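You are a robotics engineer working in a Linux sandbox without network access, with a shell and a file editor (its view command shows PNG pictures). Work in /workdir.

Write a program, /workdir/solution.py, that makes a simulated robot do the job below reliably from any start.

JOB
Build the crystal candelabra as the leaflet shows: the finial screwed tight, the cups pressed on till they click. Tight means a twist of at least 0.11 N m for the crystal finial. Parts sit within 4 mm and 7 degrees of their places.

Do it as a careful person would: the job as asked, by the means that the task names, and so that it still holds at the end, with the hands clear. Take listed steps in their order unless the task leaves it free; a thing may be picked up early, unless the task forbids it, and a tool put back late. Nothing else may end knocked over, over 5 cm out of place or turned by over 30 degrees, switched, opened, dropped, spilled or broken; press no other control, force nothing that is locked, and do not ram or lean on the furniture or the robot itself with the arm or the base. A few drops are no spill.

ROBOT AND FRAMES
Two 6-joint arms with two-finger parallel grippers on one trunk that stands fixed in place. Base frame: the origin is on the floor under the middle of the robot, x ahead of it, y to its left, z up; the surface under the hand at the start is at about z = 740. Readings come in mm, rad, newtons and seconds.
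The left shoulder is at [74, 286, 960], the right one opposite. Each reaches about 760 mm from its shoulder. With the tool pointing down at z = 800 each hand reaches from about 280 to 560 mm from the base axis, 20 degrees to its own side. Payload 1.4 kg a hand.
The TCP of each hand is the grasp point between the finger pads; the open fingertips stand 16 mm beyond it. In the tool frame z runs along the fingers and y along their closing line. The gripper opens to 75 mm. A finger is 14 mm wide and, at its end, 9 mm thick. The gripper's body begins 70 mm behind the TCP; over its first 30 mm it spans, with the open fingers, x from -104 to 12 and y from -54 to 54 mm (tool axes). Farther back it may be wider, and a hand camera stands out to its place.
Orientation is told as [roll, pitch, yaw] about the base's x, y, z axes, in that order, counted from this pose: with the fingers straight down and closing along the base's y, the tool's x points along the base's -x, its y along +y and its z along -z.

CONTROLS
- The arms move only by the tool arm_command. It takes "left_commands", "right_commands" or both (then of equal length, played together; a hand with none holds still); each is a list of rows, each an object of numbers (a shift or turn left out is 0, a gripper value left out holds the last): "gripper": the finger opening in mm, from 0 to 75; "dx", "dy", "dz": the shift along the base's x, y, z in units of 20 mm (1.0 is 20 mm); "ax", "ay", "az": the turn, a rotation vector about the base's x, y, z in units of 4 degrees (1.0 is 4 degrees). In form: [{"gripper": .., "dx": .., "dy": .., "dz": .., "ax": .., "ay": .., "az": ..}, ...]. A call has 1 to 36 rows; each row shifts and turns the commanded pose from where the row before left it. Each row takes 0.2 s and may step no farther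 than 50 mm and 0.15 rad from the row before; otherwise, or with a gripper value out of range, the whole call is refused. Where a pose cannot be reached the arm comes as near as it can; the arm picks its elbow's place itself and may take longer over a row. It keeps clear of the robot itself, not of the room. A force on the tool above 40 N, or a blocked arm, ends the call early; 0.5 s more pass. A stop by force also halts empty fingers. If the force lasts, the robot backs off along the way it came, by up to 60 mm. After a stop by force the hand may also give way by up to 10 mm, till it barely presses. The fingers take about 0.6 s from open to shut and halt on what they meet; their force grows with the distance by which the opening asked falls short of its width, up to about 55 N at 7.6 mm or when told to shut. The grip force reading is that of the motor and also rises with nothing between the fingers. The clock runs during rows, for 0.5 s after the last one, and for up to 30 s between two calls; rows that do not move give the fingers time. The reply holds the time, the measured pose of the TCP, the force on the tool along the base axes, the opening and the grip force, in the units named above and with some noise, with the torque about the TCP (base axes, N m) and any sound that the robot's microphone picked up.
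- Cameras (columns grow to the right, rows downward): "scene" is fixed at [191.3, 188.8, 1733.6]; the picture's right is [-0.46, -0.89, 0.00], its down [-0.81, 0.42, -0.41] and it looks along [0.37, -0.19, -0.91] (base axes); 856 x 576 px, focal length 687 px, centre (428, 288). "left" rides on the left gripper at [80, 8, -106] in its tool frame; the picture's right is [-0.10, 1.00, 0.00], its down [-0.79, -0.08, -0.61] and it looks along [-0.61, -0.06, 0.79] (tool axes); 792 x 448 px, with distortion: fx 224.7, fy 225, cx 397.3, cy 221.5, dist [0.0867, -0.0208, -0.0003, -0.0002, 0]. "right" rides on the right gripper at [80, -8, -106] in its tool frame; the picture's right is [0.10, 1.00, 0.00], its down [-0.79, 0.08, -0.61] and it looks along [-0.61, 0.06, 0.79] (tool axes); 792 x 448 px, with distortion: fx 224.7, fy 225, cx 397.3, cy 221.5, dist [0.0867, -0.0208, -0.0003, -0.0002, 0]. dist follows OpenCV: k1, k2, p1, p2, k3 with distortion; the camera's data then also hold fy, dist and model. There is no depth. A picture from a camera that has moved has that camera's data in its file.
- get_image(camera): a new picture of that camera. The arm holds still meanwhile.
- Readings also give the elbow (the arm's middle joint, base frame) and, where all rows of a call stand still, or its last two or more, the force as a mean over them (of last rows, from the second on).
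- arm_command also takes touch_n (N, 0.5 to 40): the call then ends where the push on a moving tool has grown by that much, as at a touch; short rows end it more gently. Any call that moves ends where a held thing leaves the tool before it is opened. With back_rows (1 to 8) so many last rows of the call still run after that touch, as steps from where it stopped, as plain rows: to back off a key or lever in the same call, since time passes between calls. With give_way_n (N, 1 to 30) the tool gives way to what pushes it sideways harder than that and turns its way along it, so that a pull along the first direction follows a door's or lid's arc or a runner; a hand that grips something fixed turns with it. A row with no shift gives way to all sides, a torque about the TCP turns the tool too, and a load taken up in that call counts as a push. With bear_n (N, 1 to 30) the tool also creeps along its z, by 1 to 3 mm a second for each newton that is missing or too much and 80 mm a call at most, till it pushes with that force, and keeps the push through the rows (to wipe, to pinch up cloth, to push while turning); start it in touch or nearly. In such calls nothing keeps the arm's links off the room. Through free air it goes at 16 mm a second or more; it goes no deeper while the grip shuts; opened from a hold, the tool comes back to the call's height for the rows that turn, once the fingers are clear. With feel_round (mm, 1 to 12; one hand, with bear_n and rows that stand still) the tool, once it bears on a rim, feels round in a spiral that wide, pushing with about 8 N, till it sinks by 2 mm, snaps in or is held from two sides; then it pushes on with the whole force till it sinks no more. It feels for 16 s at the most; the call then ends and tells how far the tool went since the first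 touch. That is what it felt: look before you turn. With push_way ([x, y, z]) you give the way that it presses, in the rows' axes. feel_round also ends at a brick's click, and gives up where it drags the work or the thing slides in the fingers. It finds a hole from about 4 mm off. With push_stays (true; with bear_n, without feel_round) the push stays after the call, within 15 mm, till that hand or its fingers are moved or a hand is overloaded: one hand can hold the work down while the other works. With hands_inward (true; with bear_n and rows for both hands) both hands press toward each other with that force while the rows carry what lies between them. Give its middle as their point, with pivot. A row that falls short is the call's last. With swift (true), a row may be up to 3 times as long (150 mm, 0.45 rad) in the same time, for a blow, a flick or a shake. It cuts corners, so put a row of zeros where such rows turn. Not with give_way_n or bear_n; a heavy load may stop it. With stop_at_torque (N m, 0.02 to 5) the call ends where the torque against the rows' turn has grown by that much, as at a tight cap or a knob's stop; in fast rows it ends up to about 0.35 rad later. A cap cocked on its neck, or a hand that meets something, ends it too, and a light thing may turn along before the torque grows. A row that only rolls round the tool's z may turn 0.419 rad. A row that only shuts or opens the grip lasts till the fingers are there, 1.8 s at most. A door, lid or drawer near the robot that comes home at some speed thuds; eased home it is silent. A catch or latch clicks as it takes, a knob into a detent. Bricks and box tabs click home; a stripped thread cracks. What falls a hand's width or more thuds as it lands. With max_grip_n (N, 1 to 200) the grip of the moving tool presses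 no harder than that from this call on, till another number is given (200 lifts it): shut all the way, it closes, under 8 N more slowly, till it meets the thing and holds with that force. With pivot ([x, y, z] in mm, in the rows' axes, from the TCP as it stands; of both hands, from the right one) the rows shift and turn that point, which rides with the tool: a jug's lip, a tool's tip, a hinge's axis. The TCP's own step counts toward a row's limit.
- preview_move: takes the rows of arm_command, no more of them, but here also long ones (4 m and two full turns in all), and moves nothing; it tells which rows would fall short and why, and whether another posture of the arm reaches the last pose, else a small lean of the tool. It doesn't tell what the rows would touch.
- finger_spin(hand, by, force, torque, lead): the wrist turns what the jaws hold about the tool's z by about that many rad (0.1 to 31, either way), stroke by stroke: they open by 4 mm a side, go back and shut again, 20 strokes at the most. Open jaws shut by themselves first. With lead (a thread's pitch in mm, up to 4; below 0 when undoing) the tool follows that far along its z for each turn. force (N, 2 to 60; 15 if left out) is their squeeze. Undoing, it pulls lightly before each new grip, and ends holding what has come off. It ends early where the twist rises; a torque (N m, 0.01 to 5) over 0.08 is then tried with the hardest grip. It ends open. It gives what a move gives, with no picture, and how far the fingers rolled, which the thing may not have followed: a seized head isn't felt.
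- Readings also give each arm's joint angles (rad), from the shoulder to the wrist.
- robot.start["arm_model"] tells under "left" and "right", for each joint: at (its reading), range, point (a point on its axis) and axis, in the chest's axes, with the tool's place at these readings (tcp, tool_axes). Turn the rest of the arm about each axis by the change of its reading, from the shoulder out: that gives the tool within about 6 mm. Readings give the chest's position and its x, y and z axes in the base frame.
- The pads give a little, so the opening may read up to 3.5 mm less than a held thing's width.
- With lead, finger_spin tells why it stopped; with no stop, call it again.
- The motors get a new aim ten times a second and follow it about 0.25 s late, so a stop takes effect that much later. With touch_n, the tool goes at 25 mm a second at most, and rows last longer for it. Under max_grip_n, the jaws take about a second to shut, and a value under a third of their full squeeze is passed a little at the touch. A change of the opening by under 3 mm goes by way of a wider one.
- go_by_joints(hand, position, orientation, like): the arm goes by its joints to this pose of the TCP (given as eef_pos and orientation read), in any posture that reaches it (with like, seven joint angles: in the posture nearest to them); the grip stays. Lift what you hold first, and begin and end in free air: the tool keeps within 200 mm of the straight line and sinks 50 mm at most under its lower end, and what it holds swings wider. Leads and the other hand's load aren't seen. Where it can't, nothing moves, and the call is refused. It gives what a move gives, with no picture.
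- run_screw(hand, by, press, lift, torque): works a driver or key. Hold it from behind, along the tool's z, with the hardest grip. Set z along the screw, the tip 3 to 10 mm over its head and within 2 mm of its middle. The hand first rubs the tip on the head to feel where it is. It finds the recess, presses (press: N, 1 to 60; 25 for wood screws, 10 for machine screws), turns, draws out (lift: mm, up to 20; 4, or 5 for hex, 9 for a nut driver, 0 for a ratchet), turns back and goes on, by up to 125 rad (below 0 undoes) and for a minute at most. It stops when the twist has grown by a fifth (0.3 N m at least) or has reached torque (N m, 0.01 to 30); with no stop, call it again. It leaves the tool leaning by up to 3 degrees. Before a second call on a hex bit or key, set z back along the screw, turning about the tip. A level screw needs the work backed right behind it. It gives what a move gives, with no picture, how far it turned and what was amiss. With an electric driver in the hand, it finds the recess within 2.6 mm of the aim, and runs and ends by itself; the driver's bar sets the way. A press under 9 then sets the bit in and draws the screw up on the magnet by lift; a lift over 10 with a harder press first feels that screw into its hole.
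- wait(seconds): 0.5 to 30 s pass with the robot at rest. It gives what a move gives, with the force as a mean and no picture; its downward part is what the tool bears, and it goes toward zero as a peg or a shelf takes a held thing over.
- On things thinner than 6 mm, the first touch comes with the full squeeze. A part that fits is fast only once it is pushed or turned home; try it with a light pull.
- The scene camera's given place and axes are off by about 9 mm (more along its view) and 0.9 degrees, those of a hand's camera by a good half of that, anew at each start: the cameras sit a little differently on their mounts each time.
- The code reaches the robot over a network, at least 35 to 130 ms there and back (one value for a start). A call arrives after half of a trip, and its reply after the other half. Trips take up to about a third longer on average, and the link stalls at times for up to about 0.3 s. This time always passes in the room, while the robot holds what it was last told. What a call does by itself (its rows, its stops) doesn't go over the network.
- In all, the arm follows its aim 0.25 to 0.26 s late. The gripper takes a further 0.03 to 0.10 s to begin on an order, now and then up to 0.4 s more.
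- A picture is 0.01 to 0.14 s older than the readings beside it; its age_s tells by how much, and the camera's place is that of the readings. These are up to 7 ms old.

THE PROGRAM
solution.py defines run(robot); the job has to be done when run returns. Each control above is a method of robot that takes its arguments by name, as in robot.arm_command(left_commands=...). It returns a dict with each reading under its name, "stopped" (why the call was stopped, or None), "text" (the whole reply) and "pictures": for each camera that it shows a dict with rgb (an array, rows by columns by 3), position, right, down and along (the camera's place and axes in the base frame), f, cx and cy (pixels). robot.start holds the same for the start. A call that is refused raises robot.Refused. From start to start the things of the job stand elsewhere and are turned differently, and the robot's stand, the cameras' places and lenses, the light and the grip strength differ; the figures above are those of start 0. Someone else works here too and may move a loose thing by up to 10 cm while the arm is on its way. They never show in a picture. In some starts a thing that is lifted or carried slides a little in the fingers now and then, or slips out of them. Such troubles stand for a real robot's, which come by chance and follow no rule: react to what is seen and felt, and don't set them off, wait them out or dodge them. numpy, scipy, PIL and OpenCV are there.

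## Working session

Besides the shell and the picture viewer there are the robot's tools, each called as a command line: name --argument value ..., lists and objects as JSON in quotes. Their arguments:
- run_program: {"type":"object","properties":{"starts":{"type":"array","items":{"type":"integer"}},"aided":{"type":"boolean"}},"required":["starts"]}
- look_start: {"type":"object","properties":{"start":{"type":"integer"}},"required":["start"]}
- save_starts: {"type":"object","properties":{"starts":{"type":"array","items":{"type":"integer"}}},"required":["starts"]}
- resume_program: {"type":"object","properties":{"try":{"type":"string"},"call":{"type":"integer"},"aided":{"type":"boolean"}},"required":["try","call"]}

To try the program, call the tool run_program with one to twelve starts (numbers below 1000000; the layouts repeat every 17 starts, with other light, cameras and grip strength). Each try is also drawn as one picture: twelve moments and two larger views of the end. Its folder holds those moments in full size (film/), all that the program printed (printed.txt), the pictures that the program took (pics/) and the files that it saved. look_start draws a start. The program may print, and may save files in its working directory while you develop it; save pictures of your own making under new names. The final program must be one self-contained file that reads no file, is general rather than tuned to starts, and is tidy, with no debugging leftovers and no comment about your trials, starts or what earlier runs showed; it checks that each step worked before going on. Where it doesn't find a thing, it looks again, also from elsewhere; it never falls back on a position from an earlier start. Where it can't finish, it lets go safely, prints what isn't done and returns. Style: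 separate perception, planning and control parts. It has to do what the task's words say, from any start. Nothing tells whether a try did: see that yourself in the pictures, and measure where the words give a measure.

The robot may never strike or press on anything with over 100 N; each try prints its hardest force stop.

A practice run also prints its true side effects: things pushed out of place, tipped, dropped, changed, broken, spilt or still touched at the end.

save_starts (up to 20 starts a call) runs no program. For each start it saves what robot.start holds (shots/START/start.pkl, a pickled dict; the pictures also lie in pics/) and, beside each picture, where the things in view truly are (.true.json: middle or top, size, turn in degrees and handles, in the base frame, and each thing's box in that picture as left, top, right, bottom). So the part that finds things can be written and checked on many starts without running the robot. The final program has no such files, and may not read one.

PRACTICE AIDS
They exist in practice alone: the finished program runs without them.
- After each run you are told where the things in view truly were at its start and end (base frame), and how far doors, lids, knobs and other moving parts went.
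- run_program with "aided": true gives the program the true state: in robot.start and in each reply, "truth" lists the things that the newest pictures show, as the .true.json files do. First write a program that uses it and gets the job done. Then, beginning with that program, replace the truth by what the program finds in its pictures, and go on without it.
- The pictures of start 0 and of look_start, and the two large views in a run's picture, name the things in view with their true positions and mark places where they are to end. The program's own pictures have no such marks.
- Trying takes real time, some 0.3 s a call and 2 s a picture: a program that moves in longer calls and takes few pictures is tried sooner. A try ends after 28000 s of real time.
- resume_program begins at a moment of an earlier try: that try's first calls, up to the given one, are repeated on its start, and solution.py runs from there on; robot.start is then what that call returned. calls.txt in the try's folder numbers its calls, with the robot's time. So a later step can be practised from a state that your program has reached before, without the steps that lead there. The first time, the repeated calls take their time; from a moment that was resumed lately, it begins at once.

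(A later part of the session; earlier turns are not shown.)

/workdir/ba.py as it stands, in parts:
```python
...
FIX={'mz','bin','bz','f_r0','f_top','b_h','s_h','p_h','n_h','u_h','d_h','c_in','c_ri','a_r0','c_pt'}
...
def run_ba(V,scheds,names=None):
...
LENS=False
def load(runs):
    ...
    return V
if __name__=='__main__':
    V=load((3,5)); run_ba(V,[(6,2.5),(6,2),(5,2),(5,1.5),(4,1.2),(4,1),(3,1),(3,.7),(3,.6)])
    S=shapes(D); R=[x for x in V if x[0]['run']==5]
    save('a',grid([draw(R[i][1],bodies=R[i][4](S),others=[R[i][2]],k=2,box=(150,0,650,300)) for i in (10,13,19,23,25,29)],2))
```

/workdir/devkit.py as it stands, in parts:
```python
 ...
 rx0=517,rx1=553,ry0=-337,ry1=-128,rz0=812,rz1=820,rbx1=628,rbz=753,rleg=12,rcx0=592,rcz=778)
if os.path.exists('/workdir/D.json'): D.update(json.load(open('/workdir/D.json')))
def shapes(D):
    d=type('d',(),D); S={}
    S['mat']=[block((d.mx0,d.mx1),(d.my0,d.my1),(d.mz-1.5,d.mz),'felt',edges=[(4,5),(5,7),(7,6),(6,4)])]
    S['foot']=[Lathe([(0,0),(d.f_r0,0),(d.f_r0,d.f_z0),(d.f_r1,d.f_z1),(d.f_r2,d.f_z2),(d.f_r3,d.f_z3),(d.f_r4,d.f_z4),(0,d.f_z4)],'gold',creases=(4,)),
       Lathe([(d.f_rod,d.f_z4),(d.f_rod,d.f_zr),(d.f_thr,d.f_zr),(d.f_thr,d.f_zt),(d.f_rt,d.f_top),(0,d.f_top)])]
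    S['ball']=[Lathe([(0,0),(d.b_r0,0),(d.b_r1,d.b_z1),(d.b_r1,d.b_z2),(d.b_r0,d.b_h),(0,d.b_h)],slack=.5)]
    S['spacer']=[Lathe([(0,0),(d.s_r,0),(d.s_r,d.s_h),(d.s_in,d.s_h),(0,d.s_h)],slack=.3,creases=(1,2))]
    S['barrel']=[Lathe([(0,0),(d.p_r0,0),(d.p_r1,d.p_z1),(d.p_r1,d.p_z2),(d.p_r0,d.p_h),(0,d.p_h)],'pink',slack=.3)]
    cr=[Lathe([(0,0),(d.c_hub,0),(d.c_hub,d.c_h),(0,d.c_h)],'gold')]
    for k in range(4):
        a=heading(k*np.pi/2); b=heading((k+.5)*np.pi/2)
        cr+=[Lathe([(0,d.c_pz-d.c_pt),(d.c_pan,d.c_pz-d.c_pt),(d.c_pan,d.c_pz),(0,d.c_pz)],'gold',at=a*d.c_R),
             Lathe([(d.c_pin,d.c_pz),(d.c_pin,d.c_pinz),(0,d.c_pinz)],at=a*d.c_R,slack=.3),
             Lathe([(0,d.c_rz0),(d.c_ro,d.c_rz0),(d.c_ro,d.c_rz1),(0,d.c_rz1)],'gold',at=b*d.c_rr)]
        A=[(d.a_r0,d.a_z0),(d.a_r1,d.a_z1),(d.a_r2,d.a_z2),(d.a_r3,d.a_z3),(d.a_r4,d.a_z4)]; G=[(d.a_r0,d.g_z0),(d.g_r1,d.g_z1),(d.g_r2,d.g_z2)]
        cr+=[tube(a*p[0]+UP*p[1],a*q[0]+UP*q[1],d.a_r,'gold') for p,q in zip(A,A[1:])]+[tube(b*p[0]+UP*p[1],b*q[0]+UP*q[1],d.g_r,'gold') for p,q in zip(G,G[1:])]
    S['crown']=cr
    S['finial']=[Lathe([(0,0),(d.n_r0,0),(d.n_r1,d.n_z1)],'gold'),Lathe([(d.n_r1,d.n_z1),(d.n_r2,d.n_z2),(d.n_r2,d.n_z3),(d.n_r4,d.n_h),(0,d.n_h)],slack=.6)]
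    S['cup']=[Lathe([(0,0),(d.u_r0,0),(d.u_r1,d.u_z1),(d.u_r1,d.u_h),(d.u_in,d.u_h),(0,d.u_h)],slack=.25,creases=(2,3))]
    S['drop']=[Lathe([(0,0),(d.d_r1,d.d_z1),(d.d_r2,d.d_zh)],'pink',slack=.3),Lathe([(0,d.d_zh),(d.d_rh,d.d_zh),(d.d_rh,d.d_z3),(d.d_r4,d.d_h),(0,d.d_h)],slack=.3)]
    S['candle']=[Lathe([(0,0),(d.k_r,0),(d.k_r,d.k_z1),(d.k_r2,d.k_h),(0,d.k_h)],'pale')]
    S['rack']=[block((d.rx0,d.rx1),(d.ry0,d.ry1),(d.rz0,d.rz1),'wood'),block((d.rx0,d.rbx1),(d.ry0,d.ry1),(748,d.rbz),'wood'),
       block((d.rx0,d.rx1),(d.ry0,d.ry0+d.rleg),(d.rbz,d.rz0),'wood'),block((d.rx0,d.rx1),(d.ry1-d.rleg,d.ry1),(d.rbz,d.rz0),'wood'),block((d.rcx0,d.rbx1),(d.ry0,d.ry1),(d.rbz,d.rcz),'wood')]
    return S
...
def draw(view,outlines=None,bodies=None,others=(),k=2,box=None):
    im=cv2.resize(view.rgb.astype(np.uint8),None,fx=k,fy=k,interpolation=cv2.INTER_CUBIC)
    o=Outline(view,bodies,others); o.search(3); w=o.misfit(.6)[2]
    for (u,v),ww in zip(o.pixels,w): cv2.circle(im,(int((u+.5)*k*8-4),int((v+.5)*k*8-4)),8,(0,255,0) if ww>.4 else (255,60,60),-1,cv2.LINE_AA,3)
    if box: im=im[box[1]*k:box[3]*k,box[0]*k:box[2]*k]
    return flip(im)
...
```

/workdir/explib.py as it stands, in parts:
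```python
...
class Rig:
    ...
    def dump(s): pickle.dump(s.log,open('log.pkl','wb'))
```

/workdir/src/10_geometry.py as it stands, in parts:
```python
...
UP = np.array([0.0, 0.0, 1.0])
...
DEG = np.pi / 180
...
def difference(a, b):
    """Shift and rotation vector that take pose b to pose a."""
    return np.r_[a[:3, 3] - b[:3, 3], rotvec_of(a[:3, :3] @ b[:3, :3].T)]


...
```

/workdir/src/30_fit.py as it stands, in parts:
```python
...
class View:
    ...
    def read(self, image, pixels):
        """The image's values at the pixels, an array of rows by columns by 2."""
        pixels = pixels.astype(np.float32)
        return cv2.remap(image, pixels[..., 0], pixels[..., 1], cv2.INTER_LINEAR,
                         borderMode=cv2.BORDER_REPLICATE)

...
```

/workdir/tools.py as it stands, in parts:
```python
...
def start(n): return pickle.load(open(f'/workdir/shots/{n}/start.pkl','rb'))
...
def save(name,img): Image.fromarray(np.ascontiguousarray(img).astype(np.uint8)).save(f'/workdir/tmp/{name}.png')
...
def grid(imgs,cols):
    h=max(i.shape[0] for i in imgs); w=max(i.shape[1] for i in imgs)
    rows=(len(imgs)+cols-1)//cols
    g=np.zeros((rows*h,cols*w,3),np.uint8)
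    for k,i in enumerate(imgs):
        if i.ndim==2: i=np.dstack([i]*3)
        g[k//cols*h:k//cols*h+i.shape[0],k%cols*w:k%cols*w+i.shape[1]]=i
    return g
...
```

View /workdir/tmp/a.png

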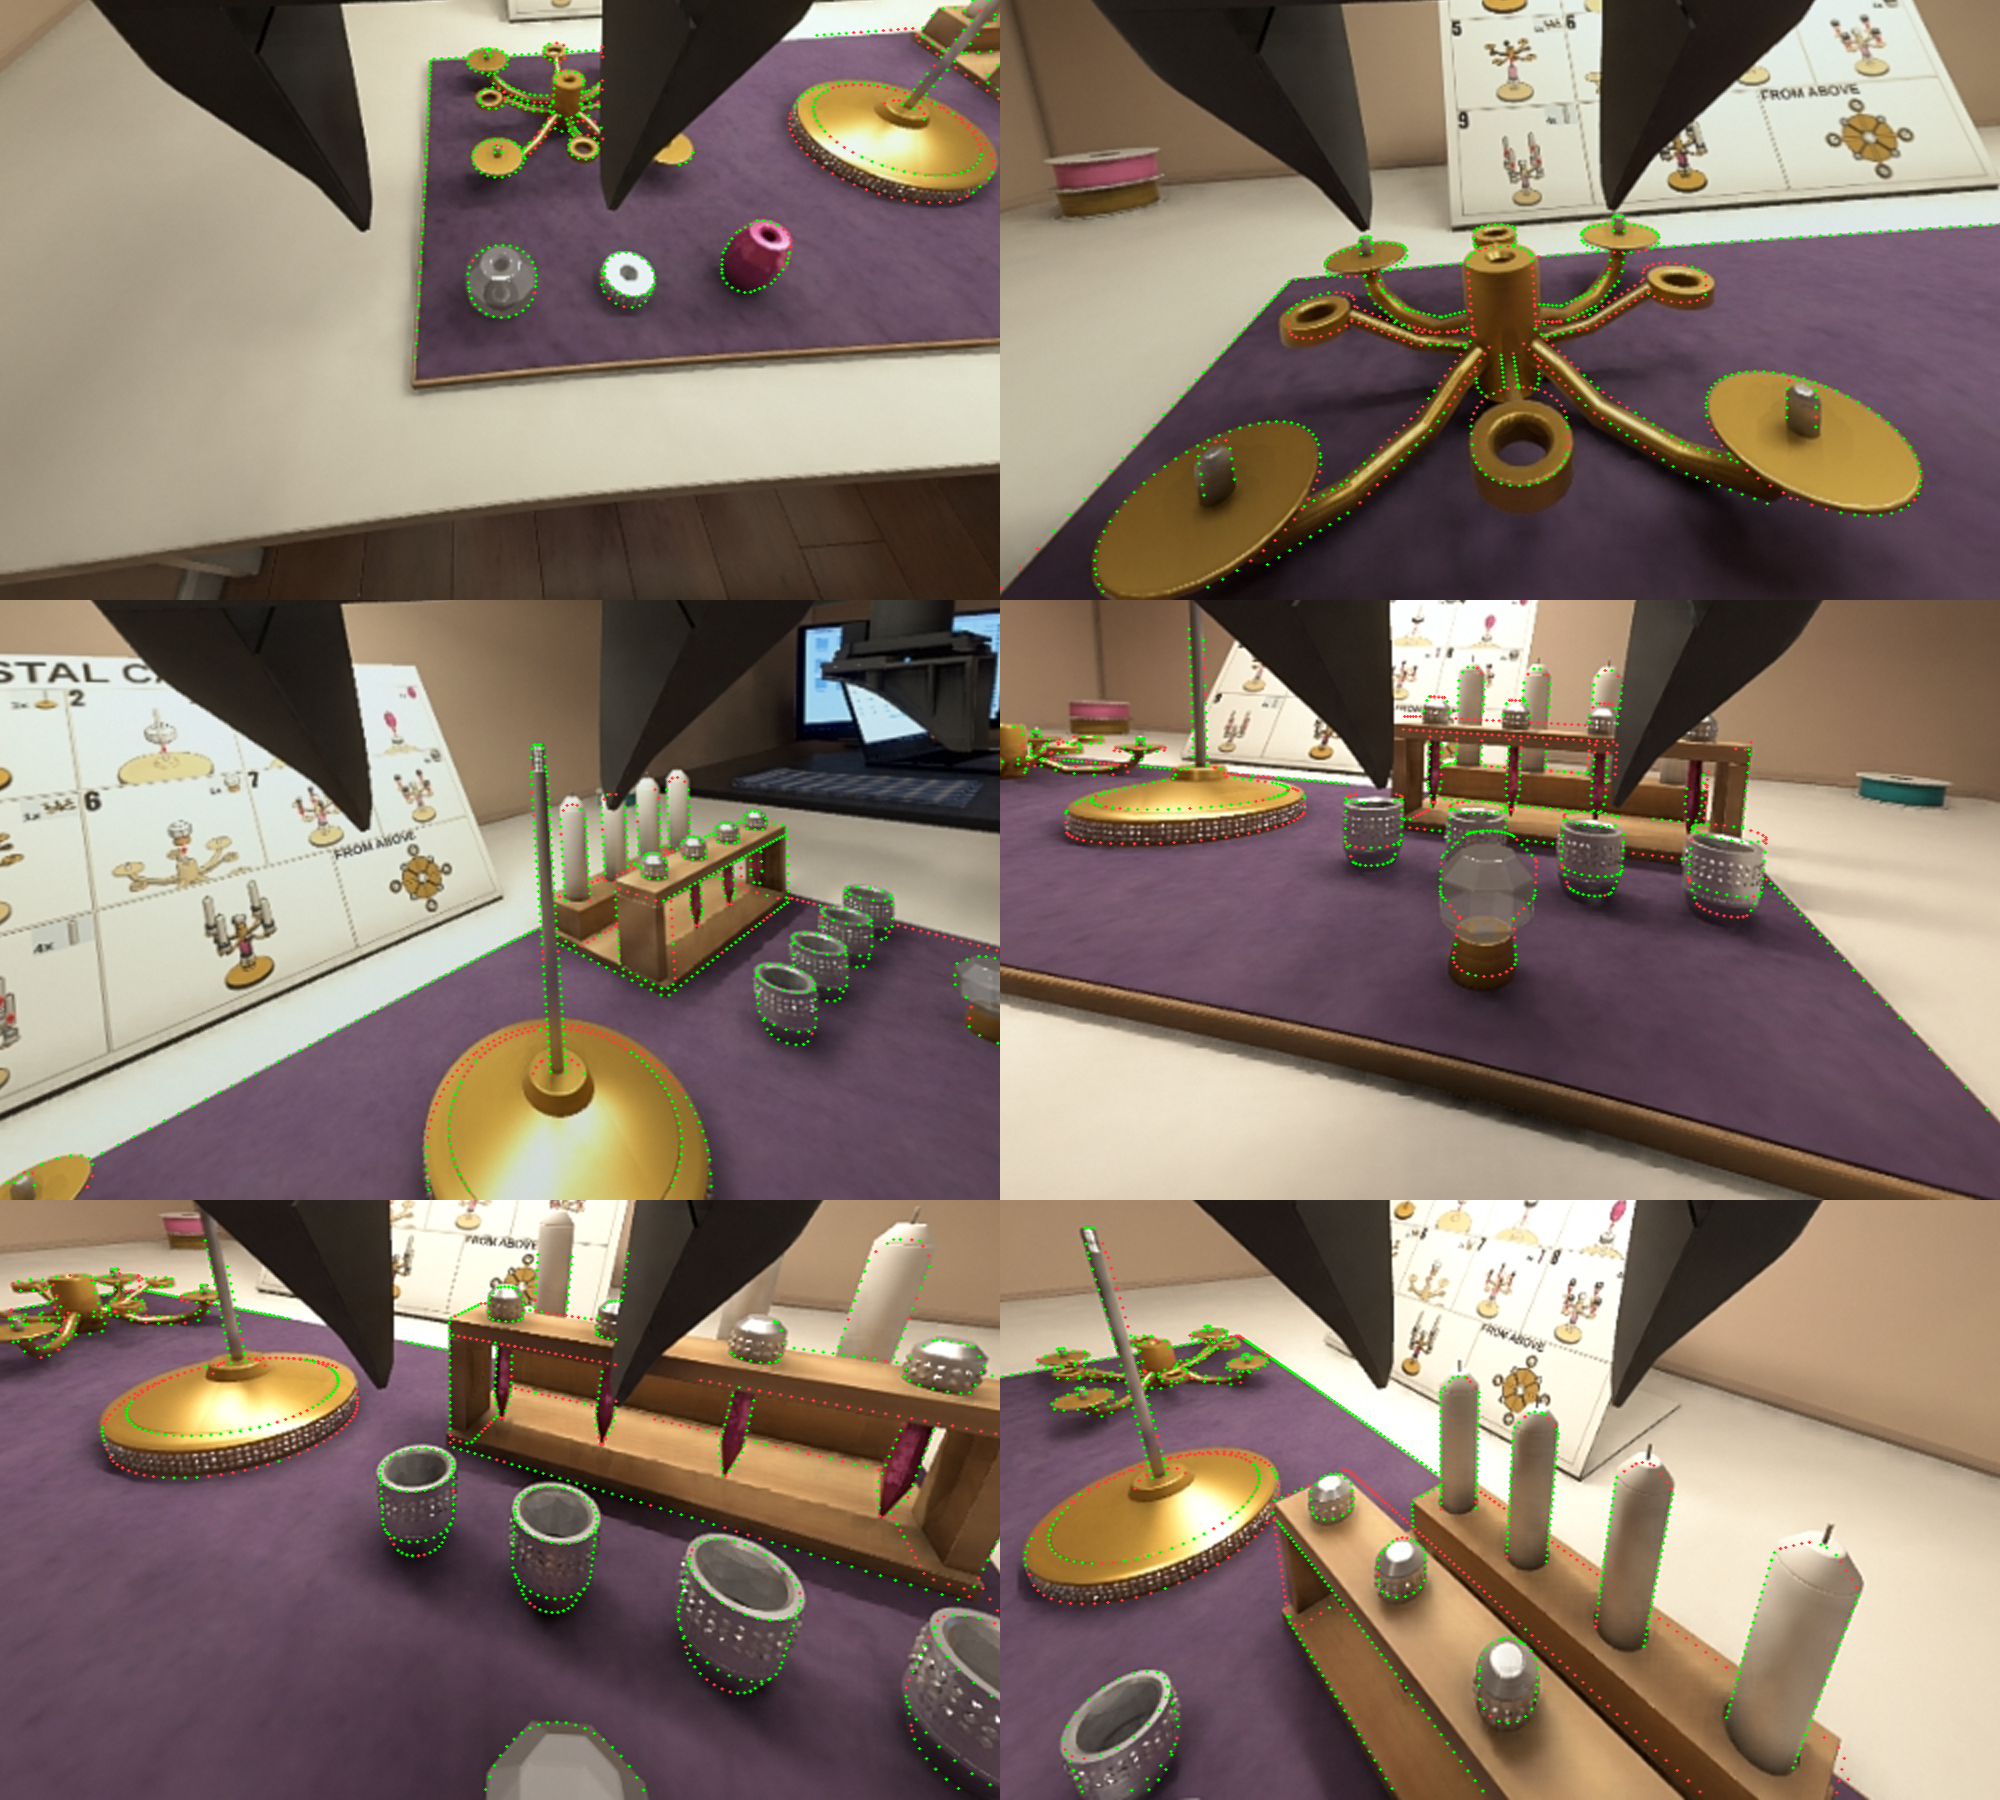

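```bash
cd /workdir; sed -i "s/slack=.3,creases=(1,2)/slack=.3,creases=(2,3)/; s/slack=.25,creases=(2,3)/slack=.25,creases=(3,4)/" devkit.py
python3 - <<'EOF'
import json
D=json.load(open('/workdir/D.json')); D.update(f_thr=2.8,f_zt=178,f_rt=1.6,c_rz0=25,c_rz1=31,f_zr=168); json.dump(D,open('/workdir/D.json','w'))
s=open('/workdir/ba.py').read()
s=s[:s.index("if __name__")]+'''if __name__=='__main__':
    V=load((3,5)); FIX|={'f_zr','f_zt','f_rt'}; run_ba(V,[(4,1.2),(3,1),(3,.7),(3,.6)]); LENS=True; run_ba(V,[(3,.6)]*2)
    pickle.dump([(r['run'],r['cam'],r['rd'],T0,hand.world,v.camera.world) for r,v,hand,T0,mk in V],open('poses.pkl','wb'))
    S=shapes(D); R=[x for x in V if x[0]['run']==5]
    save('a',grid([draw(R[i][1],bodies=R[i][4](S),others=[R[i][2]],k=2,box=(200,30,600,280)) for i in (2,5,11,15,17,21)],2))
'''
open('/workdir/ba.py','w').write(s)
EOF
export OMP_NUM_THREADS=1 OPENBLAS_NUM_THREADS=1; time python3 ba.py
```

```text
4 [0.76 0.54] [224.7 225. ] [397.3 221.5]
3 [0.75 0.5 ] [224.7 225. ] [397.3 221.5]
3 [0.72 0.45] [224.7 225. ] [397.3 221.5]
3 [0.71 0.42] [224.7 225. ] [397.3 221.5]
mx0=346.9(0.1)  mx1=642.5(0.1)  my0=-353.1(0.1)  my1=343.0(0.1)  f_z0=13.7(0.1)  f_r1=56.4(1.5)  f_z1=16.3(1.0)  f_r2=52.6(0.0)  f_z2=18.6(0.0)  f_r3=16.3(0.6)  f_z3=26.0(0.9)  f_r4=11.7(0.3)  f_z4=34.6(0.2)  f_rod=2.9(0.0)  f_thr=2.6(0.1)  b_r0=10.7(0.1)  b_r1=19.6(0.1)  b_z1=9.9(0.3)  b_z2=23.3(0.3)  s_r=14.1(0.1)  s_in=5.0(0.1)  p_r0=9.7(0.1)  p_r1=14.1(0.1)  p_z1=12.0(0.5)  p_z2=31.1(0.4)  c_hub=12.6(0.0)  c_h=43.3(0.1)  c_R=84.9(0.0)  c_pan=17.4(0.0)  c_pz=26.4(0.1)  c_pin=2.8(0.1)  c_pinz=32.7(0.1)  c_rr=61.9(0.0)  c_ro=10.2(0.0)  c_rz0=25.1(0.1)  c_rz1=31.0(0.1)  a_r=3.3(0.0)  a_z0=15.8(0.2)  a_r1=37.9(0.6)  a_z1=4.6(0.2)  a_r2=58.6(0.8)  a_z2=4.1(0.1)  a_r3=78.0(0.3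)  a_z3=8.8(0.2)  a_r4=87.6(1.1)  a_z4=22.8(1.7)  g_r=2.1(0.0)  g_z0=11.9(0.2)  g_r1=29.8(0.6)  g_z1=16.2(0.3)  g_r2=51.6(1.7)  g_z2=28.2(1.0)  n_r0=10.7(0.1)  n_r1=8.9(0.3)  n_z1=17.0(1.1)  n_r2=14.6(0.1)  n_z2=20.2(0.3)  n_z3=32.0(0.4)  n_r4=8.6(0.2)  u_r0=10.6(0.1)  u_r1=14.5(0.0)  u_z1=11.3(0.3)  u_in=12.0(0.0)  d_r1=4.5(0.1)  d_z1=17.2(0.4)  d_r2=3.1(0.2)  d_zh=58.1(0.1)  d_rh=9.1(0.0)  d_z3=69.4(0.1)  d_r4=4.5(0.2)  k_r=10.6(0.0)  k_z1=101.9(0.2)  k_r2=4.7(0.2)  k_h=110.0(0.1)  rx0=519.1(0.1)  rx1=550.7(0.1)  ry0=-338.4(0.1)  ry1=-126.5(0.1)  rz0=808.1(0.1)  rz1=817.9(0.1)  rbx1=632.4(0.3)  rbz=756.2(0.1)  rleg=9.1(0.1)  rcx0=587.8(0.2)  rcz=778.6(0.2)
3 [0.71 0.42] [224.78 225.08] [397.05 221.24]
3 [0.71 0.41] [224.78 225.08] [396.99 221.16]
mx0=346.9(0.1)  mx1=642.5(0.1)  my0=-353.1(0.1)  my1=342.9(0.1)  f_z0=13.7(0.1)  f_r1=56.5(1.5)  f_z1=16.2(1.0)  f_r2=52.7(0.0)  f_z2=18.5(0.0)  f_r3=16.9(0.8)  f_z3=24.9(1.4)  f_r4=11.7(0.2)  f_z4=34.5(0.2)  f_rod=2.9(0.0)  f_thr=2.7(0.1)  b_r0=10.7(0.1)  b_r1=19.6(0.1)  b_z1=10.0(0.3)  b_z2=23.4(0.3)  s_r=14.1(0.1)  s_in=5.0(0.1)  p_r0=9.7(0.1)  p_r1=14.1(0.1)  p_z1=11.9(0.5)  p_z2=31.1(0.4)  c_hub=12.6(0.0)  c_h=43.3(0.1)  c_R=84.9(0.0)  c_pan=17.4(0.0)  c_pz=26.4(0.1)  c_pin=2.8(0.1)  c_pinz=32.7(0.1)  c_rr=61.9(0.0)  c_ro=10.2(0.0)  c_rz0=25.1(0.1)  c_rz1=31.0(0.1)  a_r=3.4(0.0)  a_z0=16.0(0.2)  a_r1=37.8(0.5)  a_z1=4.6(0.2)  a_r2=58.8(0.8)  a_z2=4.1(0.1)  a_r3=77.9(0.3)  a_z3=8.9(0.2)  a_r4=87.8(1.2)  a_z4=22.7(1.6)  g_r=2.2(0.0)  g_z0=11.9(0.2)  g_r1=29.9(0.7)  g_z1=16.3(0.3)  g_r2=51.5(1.7)  g_z2=28.2(1.0)  n_r0=10.7(0.1)  n_r1=8.8(0.3)  n_z1=16.8(1.1)  n_r2=14.6(0.1)  n_z2=20.0(0.3)  n_z3=32.0(0.3)  n_r4=8.4(0.2)  u_r0=10.8(0.1)  u_r1=14.5(0.0)  u_z1=11.3(0.3)  u_in=12.1(0.0)  d_r1=4.5(0.1)  d_z1=17.2(0.4)  d_r2=3.2(0.2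)  d_zh=58.1(0.1)  d_rh=9.1(0.0)  d_z3=69.5(0.1)  d_r4=4.5(0.2)  k_r=10.6(0.0)  k_z1=101.9(0.2)  k_r2=4.8(0.2)  k_h=110.0(0.1)  rx0=519.2(0.1)  rx1=550.8(0.1)  ry0=-338.5(0.1)  ry1=-126.4(0.1)  rz0=808.1(0.1)  rz1=817.9(0.1)  rbx1=631.3(0.3)  rbz=756.3(0.1)  rleg=9.2(0.1)  rcx0=587.8(0.2)  rcz=779.5(0.2)
real	1m58.811s
user	1m57.413s
sys	0m1.108s
```

View /workdir/tmp/a.png

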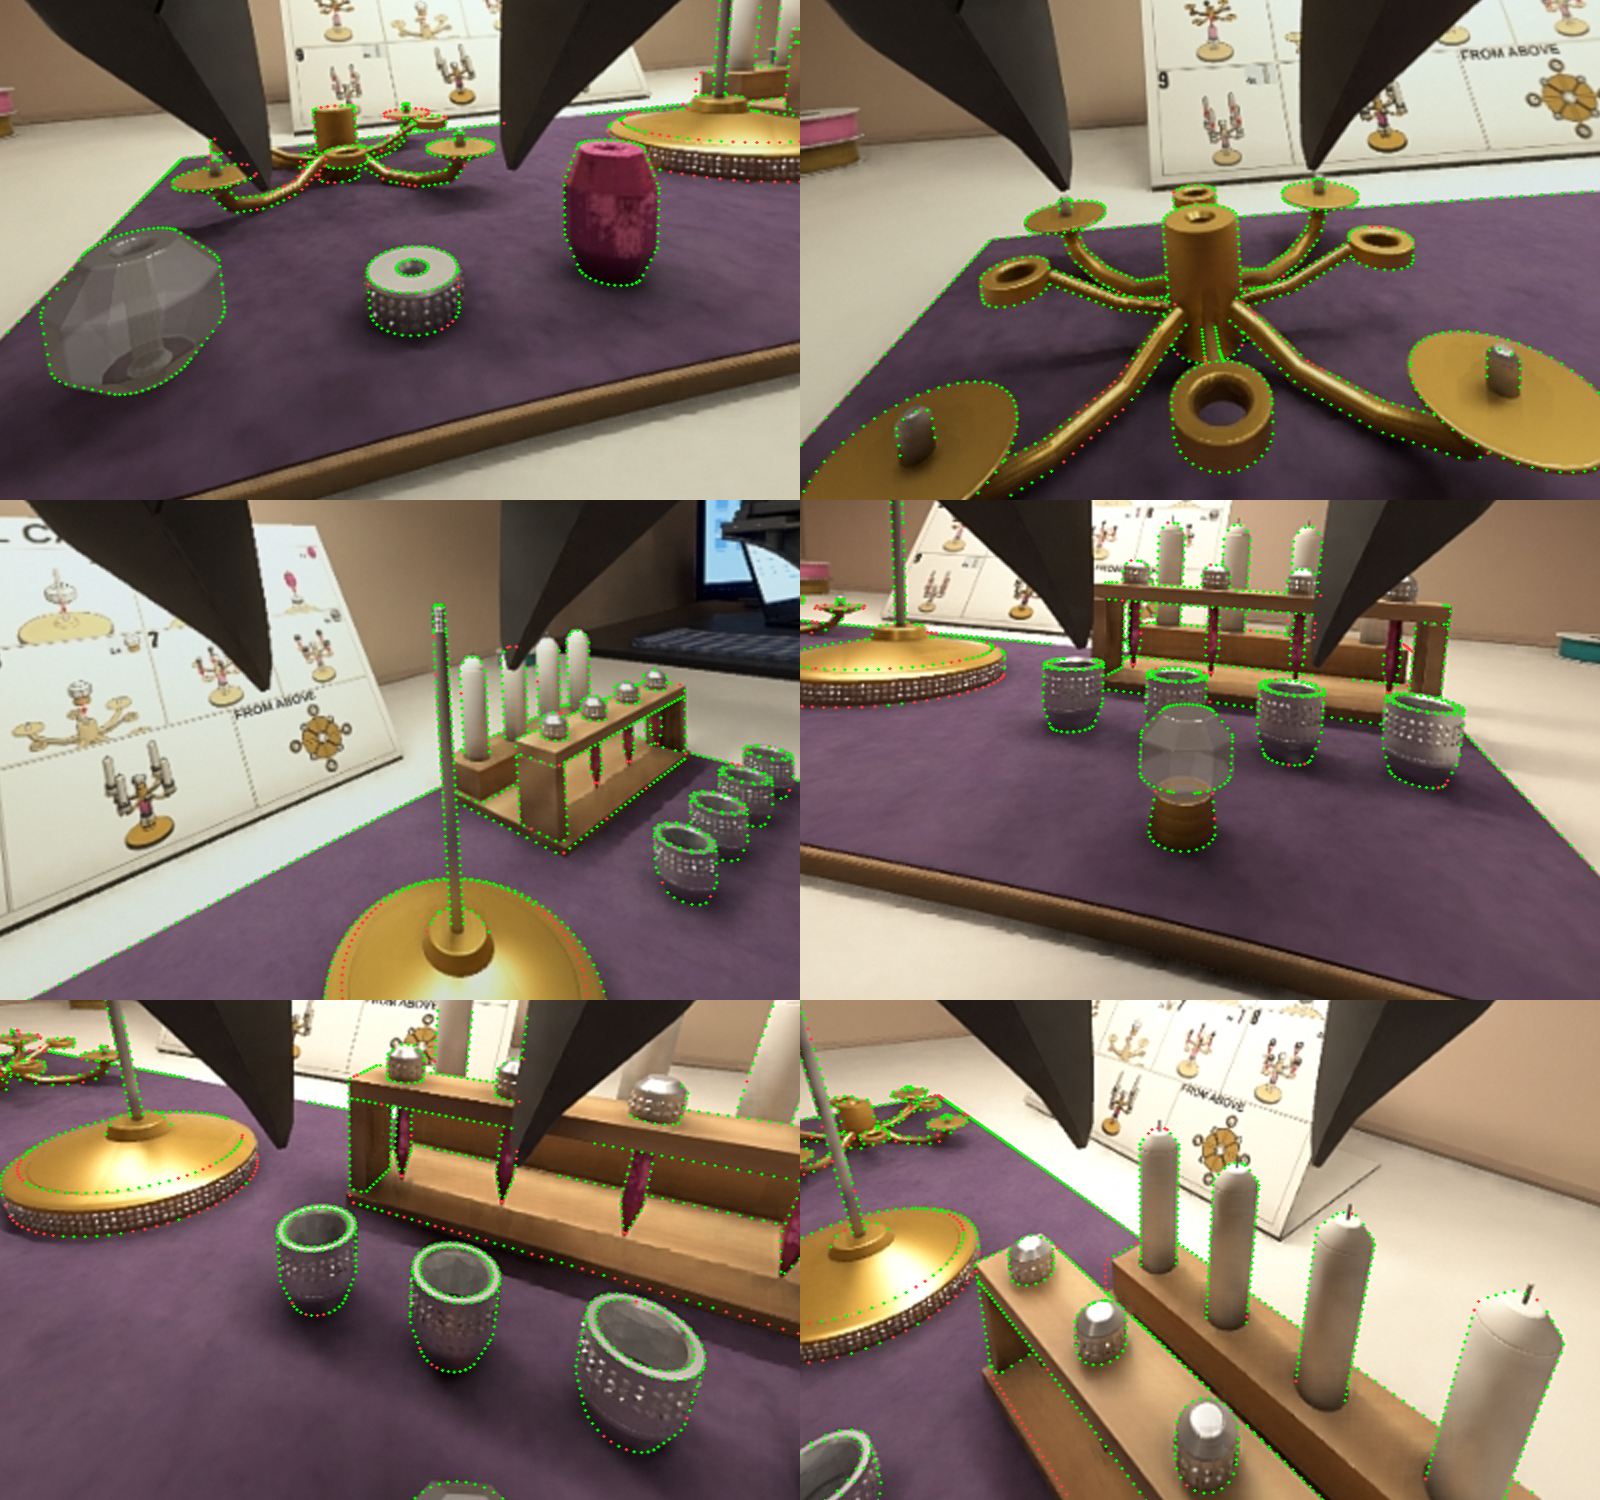

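```bash
cd /workdir
cat > t2.py <<'EOF'
from devkit import *; from kin import Kin
np.set_printoptions(precision=2,suppress=True,linewidth=170)
P=pickle.load(open('poses.pkl','rb'))
for run,st in ((3,14),(5,0)):
  for h in ('left','right'):
    K=Kin(start(st),h); Q=[p for p in P if p[0]==run and p[1]==h]
    def feats(rd):
        p,R,pts,axs=K.fk(rd[h+'_joint angles'],True); J=np.array([np.r_[np.cross(a,p-o),a] for o,a in zip(pts,axs)]).T
        masses=[(1.3,(pts[1]+pts[2])/2,2),(1.0,(pts[2]+pts[3])/2,3),(.4,pts[4],4),(.4,pts[5],5),(.7,pts[5]*.6+p*.4,6)]
        tau=np.array([sum(m*9.8*np.cross(c-pts[j],-UP)@axs[j]/1000 for m,c,k in masses if k>j) for j in range(6)])
        tool=np.zeros((6,6)); tool[:3,:3]=R; tool[3:,3:]=R
        return J,tau,tool,p
    Y=np.array([difference(q[4],q[3]) for q in Q]); F=[feats(q[2]) for q in Q]; W=np.array([1,1,1,200,200,200])
    for name,mk,sg in (('tool',lambda J,t,T,p:T,[8]*3+[.1]*3),('joints+mount',lambda J,t,T,p:np.c_[J,T],[.03]*6+[6]*3+[.01]*3),('+sag',lambda J,t,T,p:np.c_[J,T,(J*t)[:,1:4]],[.03]*6+[6]*3+[.01]*3+[.005,.005,.02]),('+base',lambda J,t,T,p:np.c_[J,T,(J*t)[:,1:4],np.eye(6)[:,:3]],[.03]*6+[6]*3+[.01]*3+[.005,.005,.02]+[5]*3)):
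        A=np.vstack([mk(*f)*W[:,None] for f in F]); y=(Y*W).ravel(); sg=np.array(sg)
        x=np.linalg.solve(A.T@A+np.diag(.5/sg**2),A.T@y); res=(y-A@x).reshape(-1,6)/W; res[:,3:]/=DEG
        print(run,h,len(Q),name,res.std(0),'|',np.where(sg<1,x/DEG,x))
    if run==5: print(np.c_[Y[:,:3],Y[:,3:]/DEG,res])
EOF
python3 t2.py
```

```text
3 left 10 tool [0.81 0.99 0.44 0.2  0.07 0.08] | [ 0.31 -1.15 -6.22  0.1  -0.42 -1.15]
3 left 10 joints+mount [0.58 0.93 0.28 0.13 0.08 0.08] | [-0.14  0.02  0.28 -0.51  0.71  0.94  0.67 -3.36 -7.41  0.82 -0.16 -0.08]
3 left 10 +sag [0.41 0.87 0.22 0.12 0.09 0.08] | [-0.09 -0.46 -0.28 -0.61  0.32  0.96  0.79 -1.87 -6.05  0.4  -0.05 -0.09  0.02  0.12  0.27]
3 left 10 +base [0.3  0.76 0.23 0.14 0.09 0.08] | [ 0.05 -0.67  0.13 -0.64  0.2   1.08  1.26 -2.38 -5.43  0.24 -0.08 -0.1   0.03  0.08  0.25  1.44  1.68  0.78]
3 right 7 tool [1.3  1.52 1.87 0.06 0.24 0.17] | [ 7.39 -4.48  3.26  0.18  2.47 -1.42]
3 right 7 joints+mount [0.49 1.43 1.43 0.12 0.18 0.14] | [ 0.29  1.74 -1.78  1.58  0.97 -0.99  6.18 -3.21 -1.36 -0.84  1.07 -0.09]
3 right 7 +sag [0.44 1.3  0.62 0.1  0.11 0.15] | [ 0.46  2.7  -2.91  1.41  0.58 -0.87  6.64 -5.75 -0.58 -0.37  1.09 -0.06 -0.12  0.19  0.33]
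3 right 7 +base [0.34 0.69 0.2  0.14 0.08 0.14] | [ 0.45  0.04 -0.58  1.34  0.31 -0.85  5.03 -5.17  1.22 -0.18  0.59 -0.06 -0.03  0.21  0.37  8.76  1.06  0.13]
5 left 16 tool [1.57 3.3  1.93 0.69 0.31 0.14] | [ 3.56 -1.3   0.28  0.2   2.89 -0.62]
5 left 16 joints+mount [0.96 3.18 1.56 0.23 0.15 0.15] | [-0.67  1.44 -1.66  2.25 -0.5   0.13 -0.83 -4.7  -3.35  0.14  0.92  0.02]
5 left 16 +sag [0.63 2.96 0.64 0.18 0.32 0.15] | [-0.62  2.71 -3.24  2.02 -0.57  0.17 -1.87 -4.07 -5.03  0.04  0.59  0.01 -0.1   0.26  0.33]
5 left 16 +base [0.42 0.79 0.42 0.21 0.08 0.14] | [-0.01 -1.11  0.26  2.58 -0.29  0.59 -1.61 -4.48 -4.6  -0.04  0.3  -0.03  0.07  0.05  0.17 12.72  0.33 -3.07]
[[ 0.48 -4.9   2.7  -0.76  2.76  0.74  0.24  0.54 -0.51 -0.41  0.04  0.15]
 [-0.47 -4.71 -2.45 -0.85  2.78  0.39  0.27  0.43  0.2  -0.31 -0.01  0.06]
 [-0.77 -1.56 -3.42  0.05  2.84  0.33  0.32  0.56  0.08 -0.03  0.01  0.05]
 [-1.33  0.92 -3.52  0.76  2.75  0.39  0.12  0.31  0.12  0.13 -0.05  0.11]
 [-0.23 -4.3  -5.05 -0.08  2.94 -0.17 -0.07 -1.31  0.48 -0.04  0.03 -0.34]
 [-0.79 -3.96 -3.67 -0.35  3.    0.05  0.3  -0.7   0.54 -0.23 -0.06 -0.23]
 [-1.77 -4.62  0.46 -0.2   3.07  0.39 -0.28 -1.25  0.08 -0.21 -0.08 -0.12]
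 [ 3.02 -2.48  1.86 -0.38  2.9   0.57 -0.45 -0.37 -0.4  -0.2  -0.11 -0.03]
 [-5.37 -3.29  1.13  0.03  3.09  0.52 -1.04 -1.35  0.06 -0.16 -0.05 -0.02]
 [-2.65  4.09 -5.7   1.15  3.02  0.46 -0.1   1.43 -1.18  0.21  0.05  0.23]
 [-1.41  4.3  -4.96  1.33  2.88  0.28  0.78  1.1   0.29  0.19 -0.08  0.06]
 [-2.44  3.57 -5.53  1.36  2.95  0.33  0.09  0.17 -0.05  0.22 -0.01  0.1 ]
 [-2.15  4.17 -4.29  1.42  2.81  0.41  0.11  0.33 -0.09  0.07 -0.16  0.08]
 [-2.59  3.94 -3.41  1.41  2.7   0.51 -0.59  0.28 -0.29  0.03 -0.26  0.13]
 [-2.2   3.92 -2.89  1.49  2.74  0.42  0.29 -0.07  0.45  0.27 -0.03  0.09]
 [-2.19  3.94 -3.16  1.47  2.68  0.45  0.28 -0.11  0.17  0.24 -0.09  0.12]]
5 right 12 tool [0.64 0.91 1.02 0.24 0.14 0.2 ] | [ 6.87 -3.12 -5.65 -0.68 -0.2   0.83]
5 right 12 joints+mount [0.51 0.94 0.77 0.18 0.11 0.2 ] | [-0.17 -0.31  0.75 -0.82 -0.19  0.6   6.21 -2.75 -5.58 -0.58  0.16  0.09]
5 right 12 +sag [0.36 0.98 0.5  0.15 0.06 0.2 ] | [-0.17 -0.67  0.29 -1.09 -0.29  0.6   6.27 -3.07 -4.78 -0.48  0.26  0.09  0.01  0.13  0.16]
5 right 12 +base [0.36 0.91 0.48 0.16 0.06 0.2 ] | [-0.07 -0.8   0.54 -1.19 -0.35  0.67  6.62 -2.87 -4.23 -0.36  0.21  0.09  0.02  0.12  0.18  1.07 -0.94  1.12]
[[-7.12 -3.22  3.3   1.18 -0.38 -1.03 -0.01 -0.32  0.33  0.23 -0.03 -0.33]
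 [-8.67 -5.21  0.56  1.12 -0.2  -0.24 -0.2  -0.72  0.19 -0.01  0.   -0.13]
 [-9.09 -3.57  0.4   1.21 -0.19  0.03 -0.1  -0.18 -0.08  0.05  0.08  0.14]
 [-6.99 -7.25  1.51  0.98 -0.06 -0.62  0.54 -1.39 -0.1  -0.05 -0.07 -0.25]
 [-9.37 -2.24 -0.93  1.16 -0.15  0.28 -0.06  1.28 -0.11  0.03  0.02  0.31]
 [-9.15 -2.21 -0.98  1.13 -0.12  0.18  0.1   1.19  0.38  0.03 -0.03  0.19]
 [-8.88 -2.42 -1.33  1.2  -0.06  0.3   0.08  0.93  0.49  0.11 -0.02  0.31]
 [-4.71 -7.26  1.35  0.87  0.11 -0.44 -0.36  0.22  0.24  0.11 -0.11 -0.05]
 [-7.98  0.31  0.9   1.16 -0.69 -0.52 -0.25 -0.89  0.11  0.08 -0.15 -0.12]
 [-5.73 -9.01 -1.81  0.64  0.37 -0.29  0.64 -0.86 -0.26 -0.27 -0.07 -0.18]
 [-4.85 -8.46 -2.17  0.6   0.47 -0.28  0.34 -0.52 -1.43 -0.29 -0.05 -0.09]
 [-6.78 -6.84 -1.13  0.65  0.3  -0.15 -0.7   1.25  0.25 -0.27 -0.11  0.05]]
```

```bash
cd /workdir; ls; wc -l src/* *.py
```

```text
D.json
ba.py
devkit.py
exp1.py
exp2.py
explib.py
kin.py
pics
poses.pkl
runs
shots
solution.py
src
start0
t1.py
t2.py
tmp
tools.py
  264 src/10_geometry.py
  226 src/30_fit.py
   55 ba.py
   68 devkit.py
   30 exp1.py
   27 exp2.py
   35 explib.py
   24 kin.py
   62 solution.py
   10 t1.py
   18 t2.py
   54 tools.py
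  873 total
```

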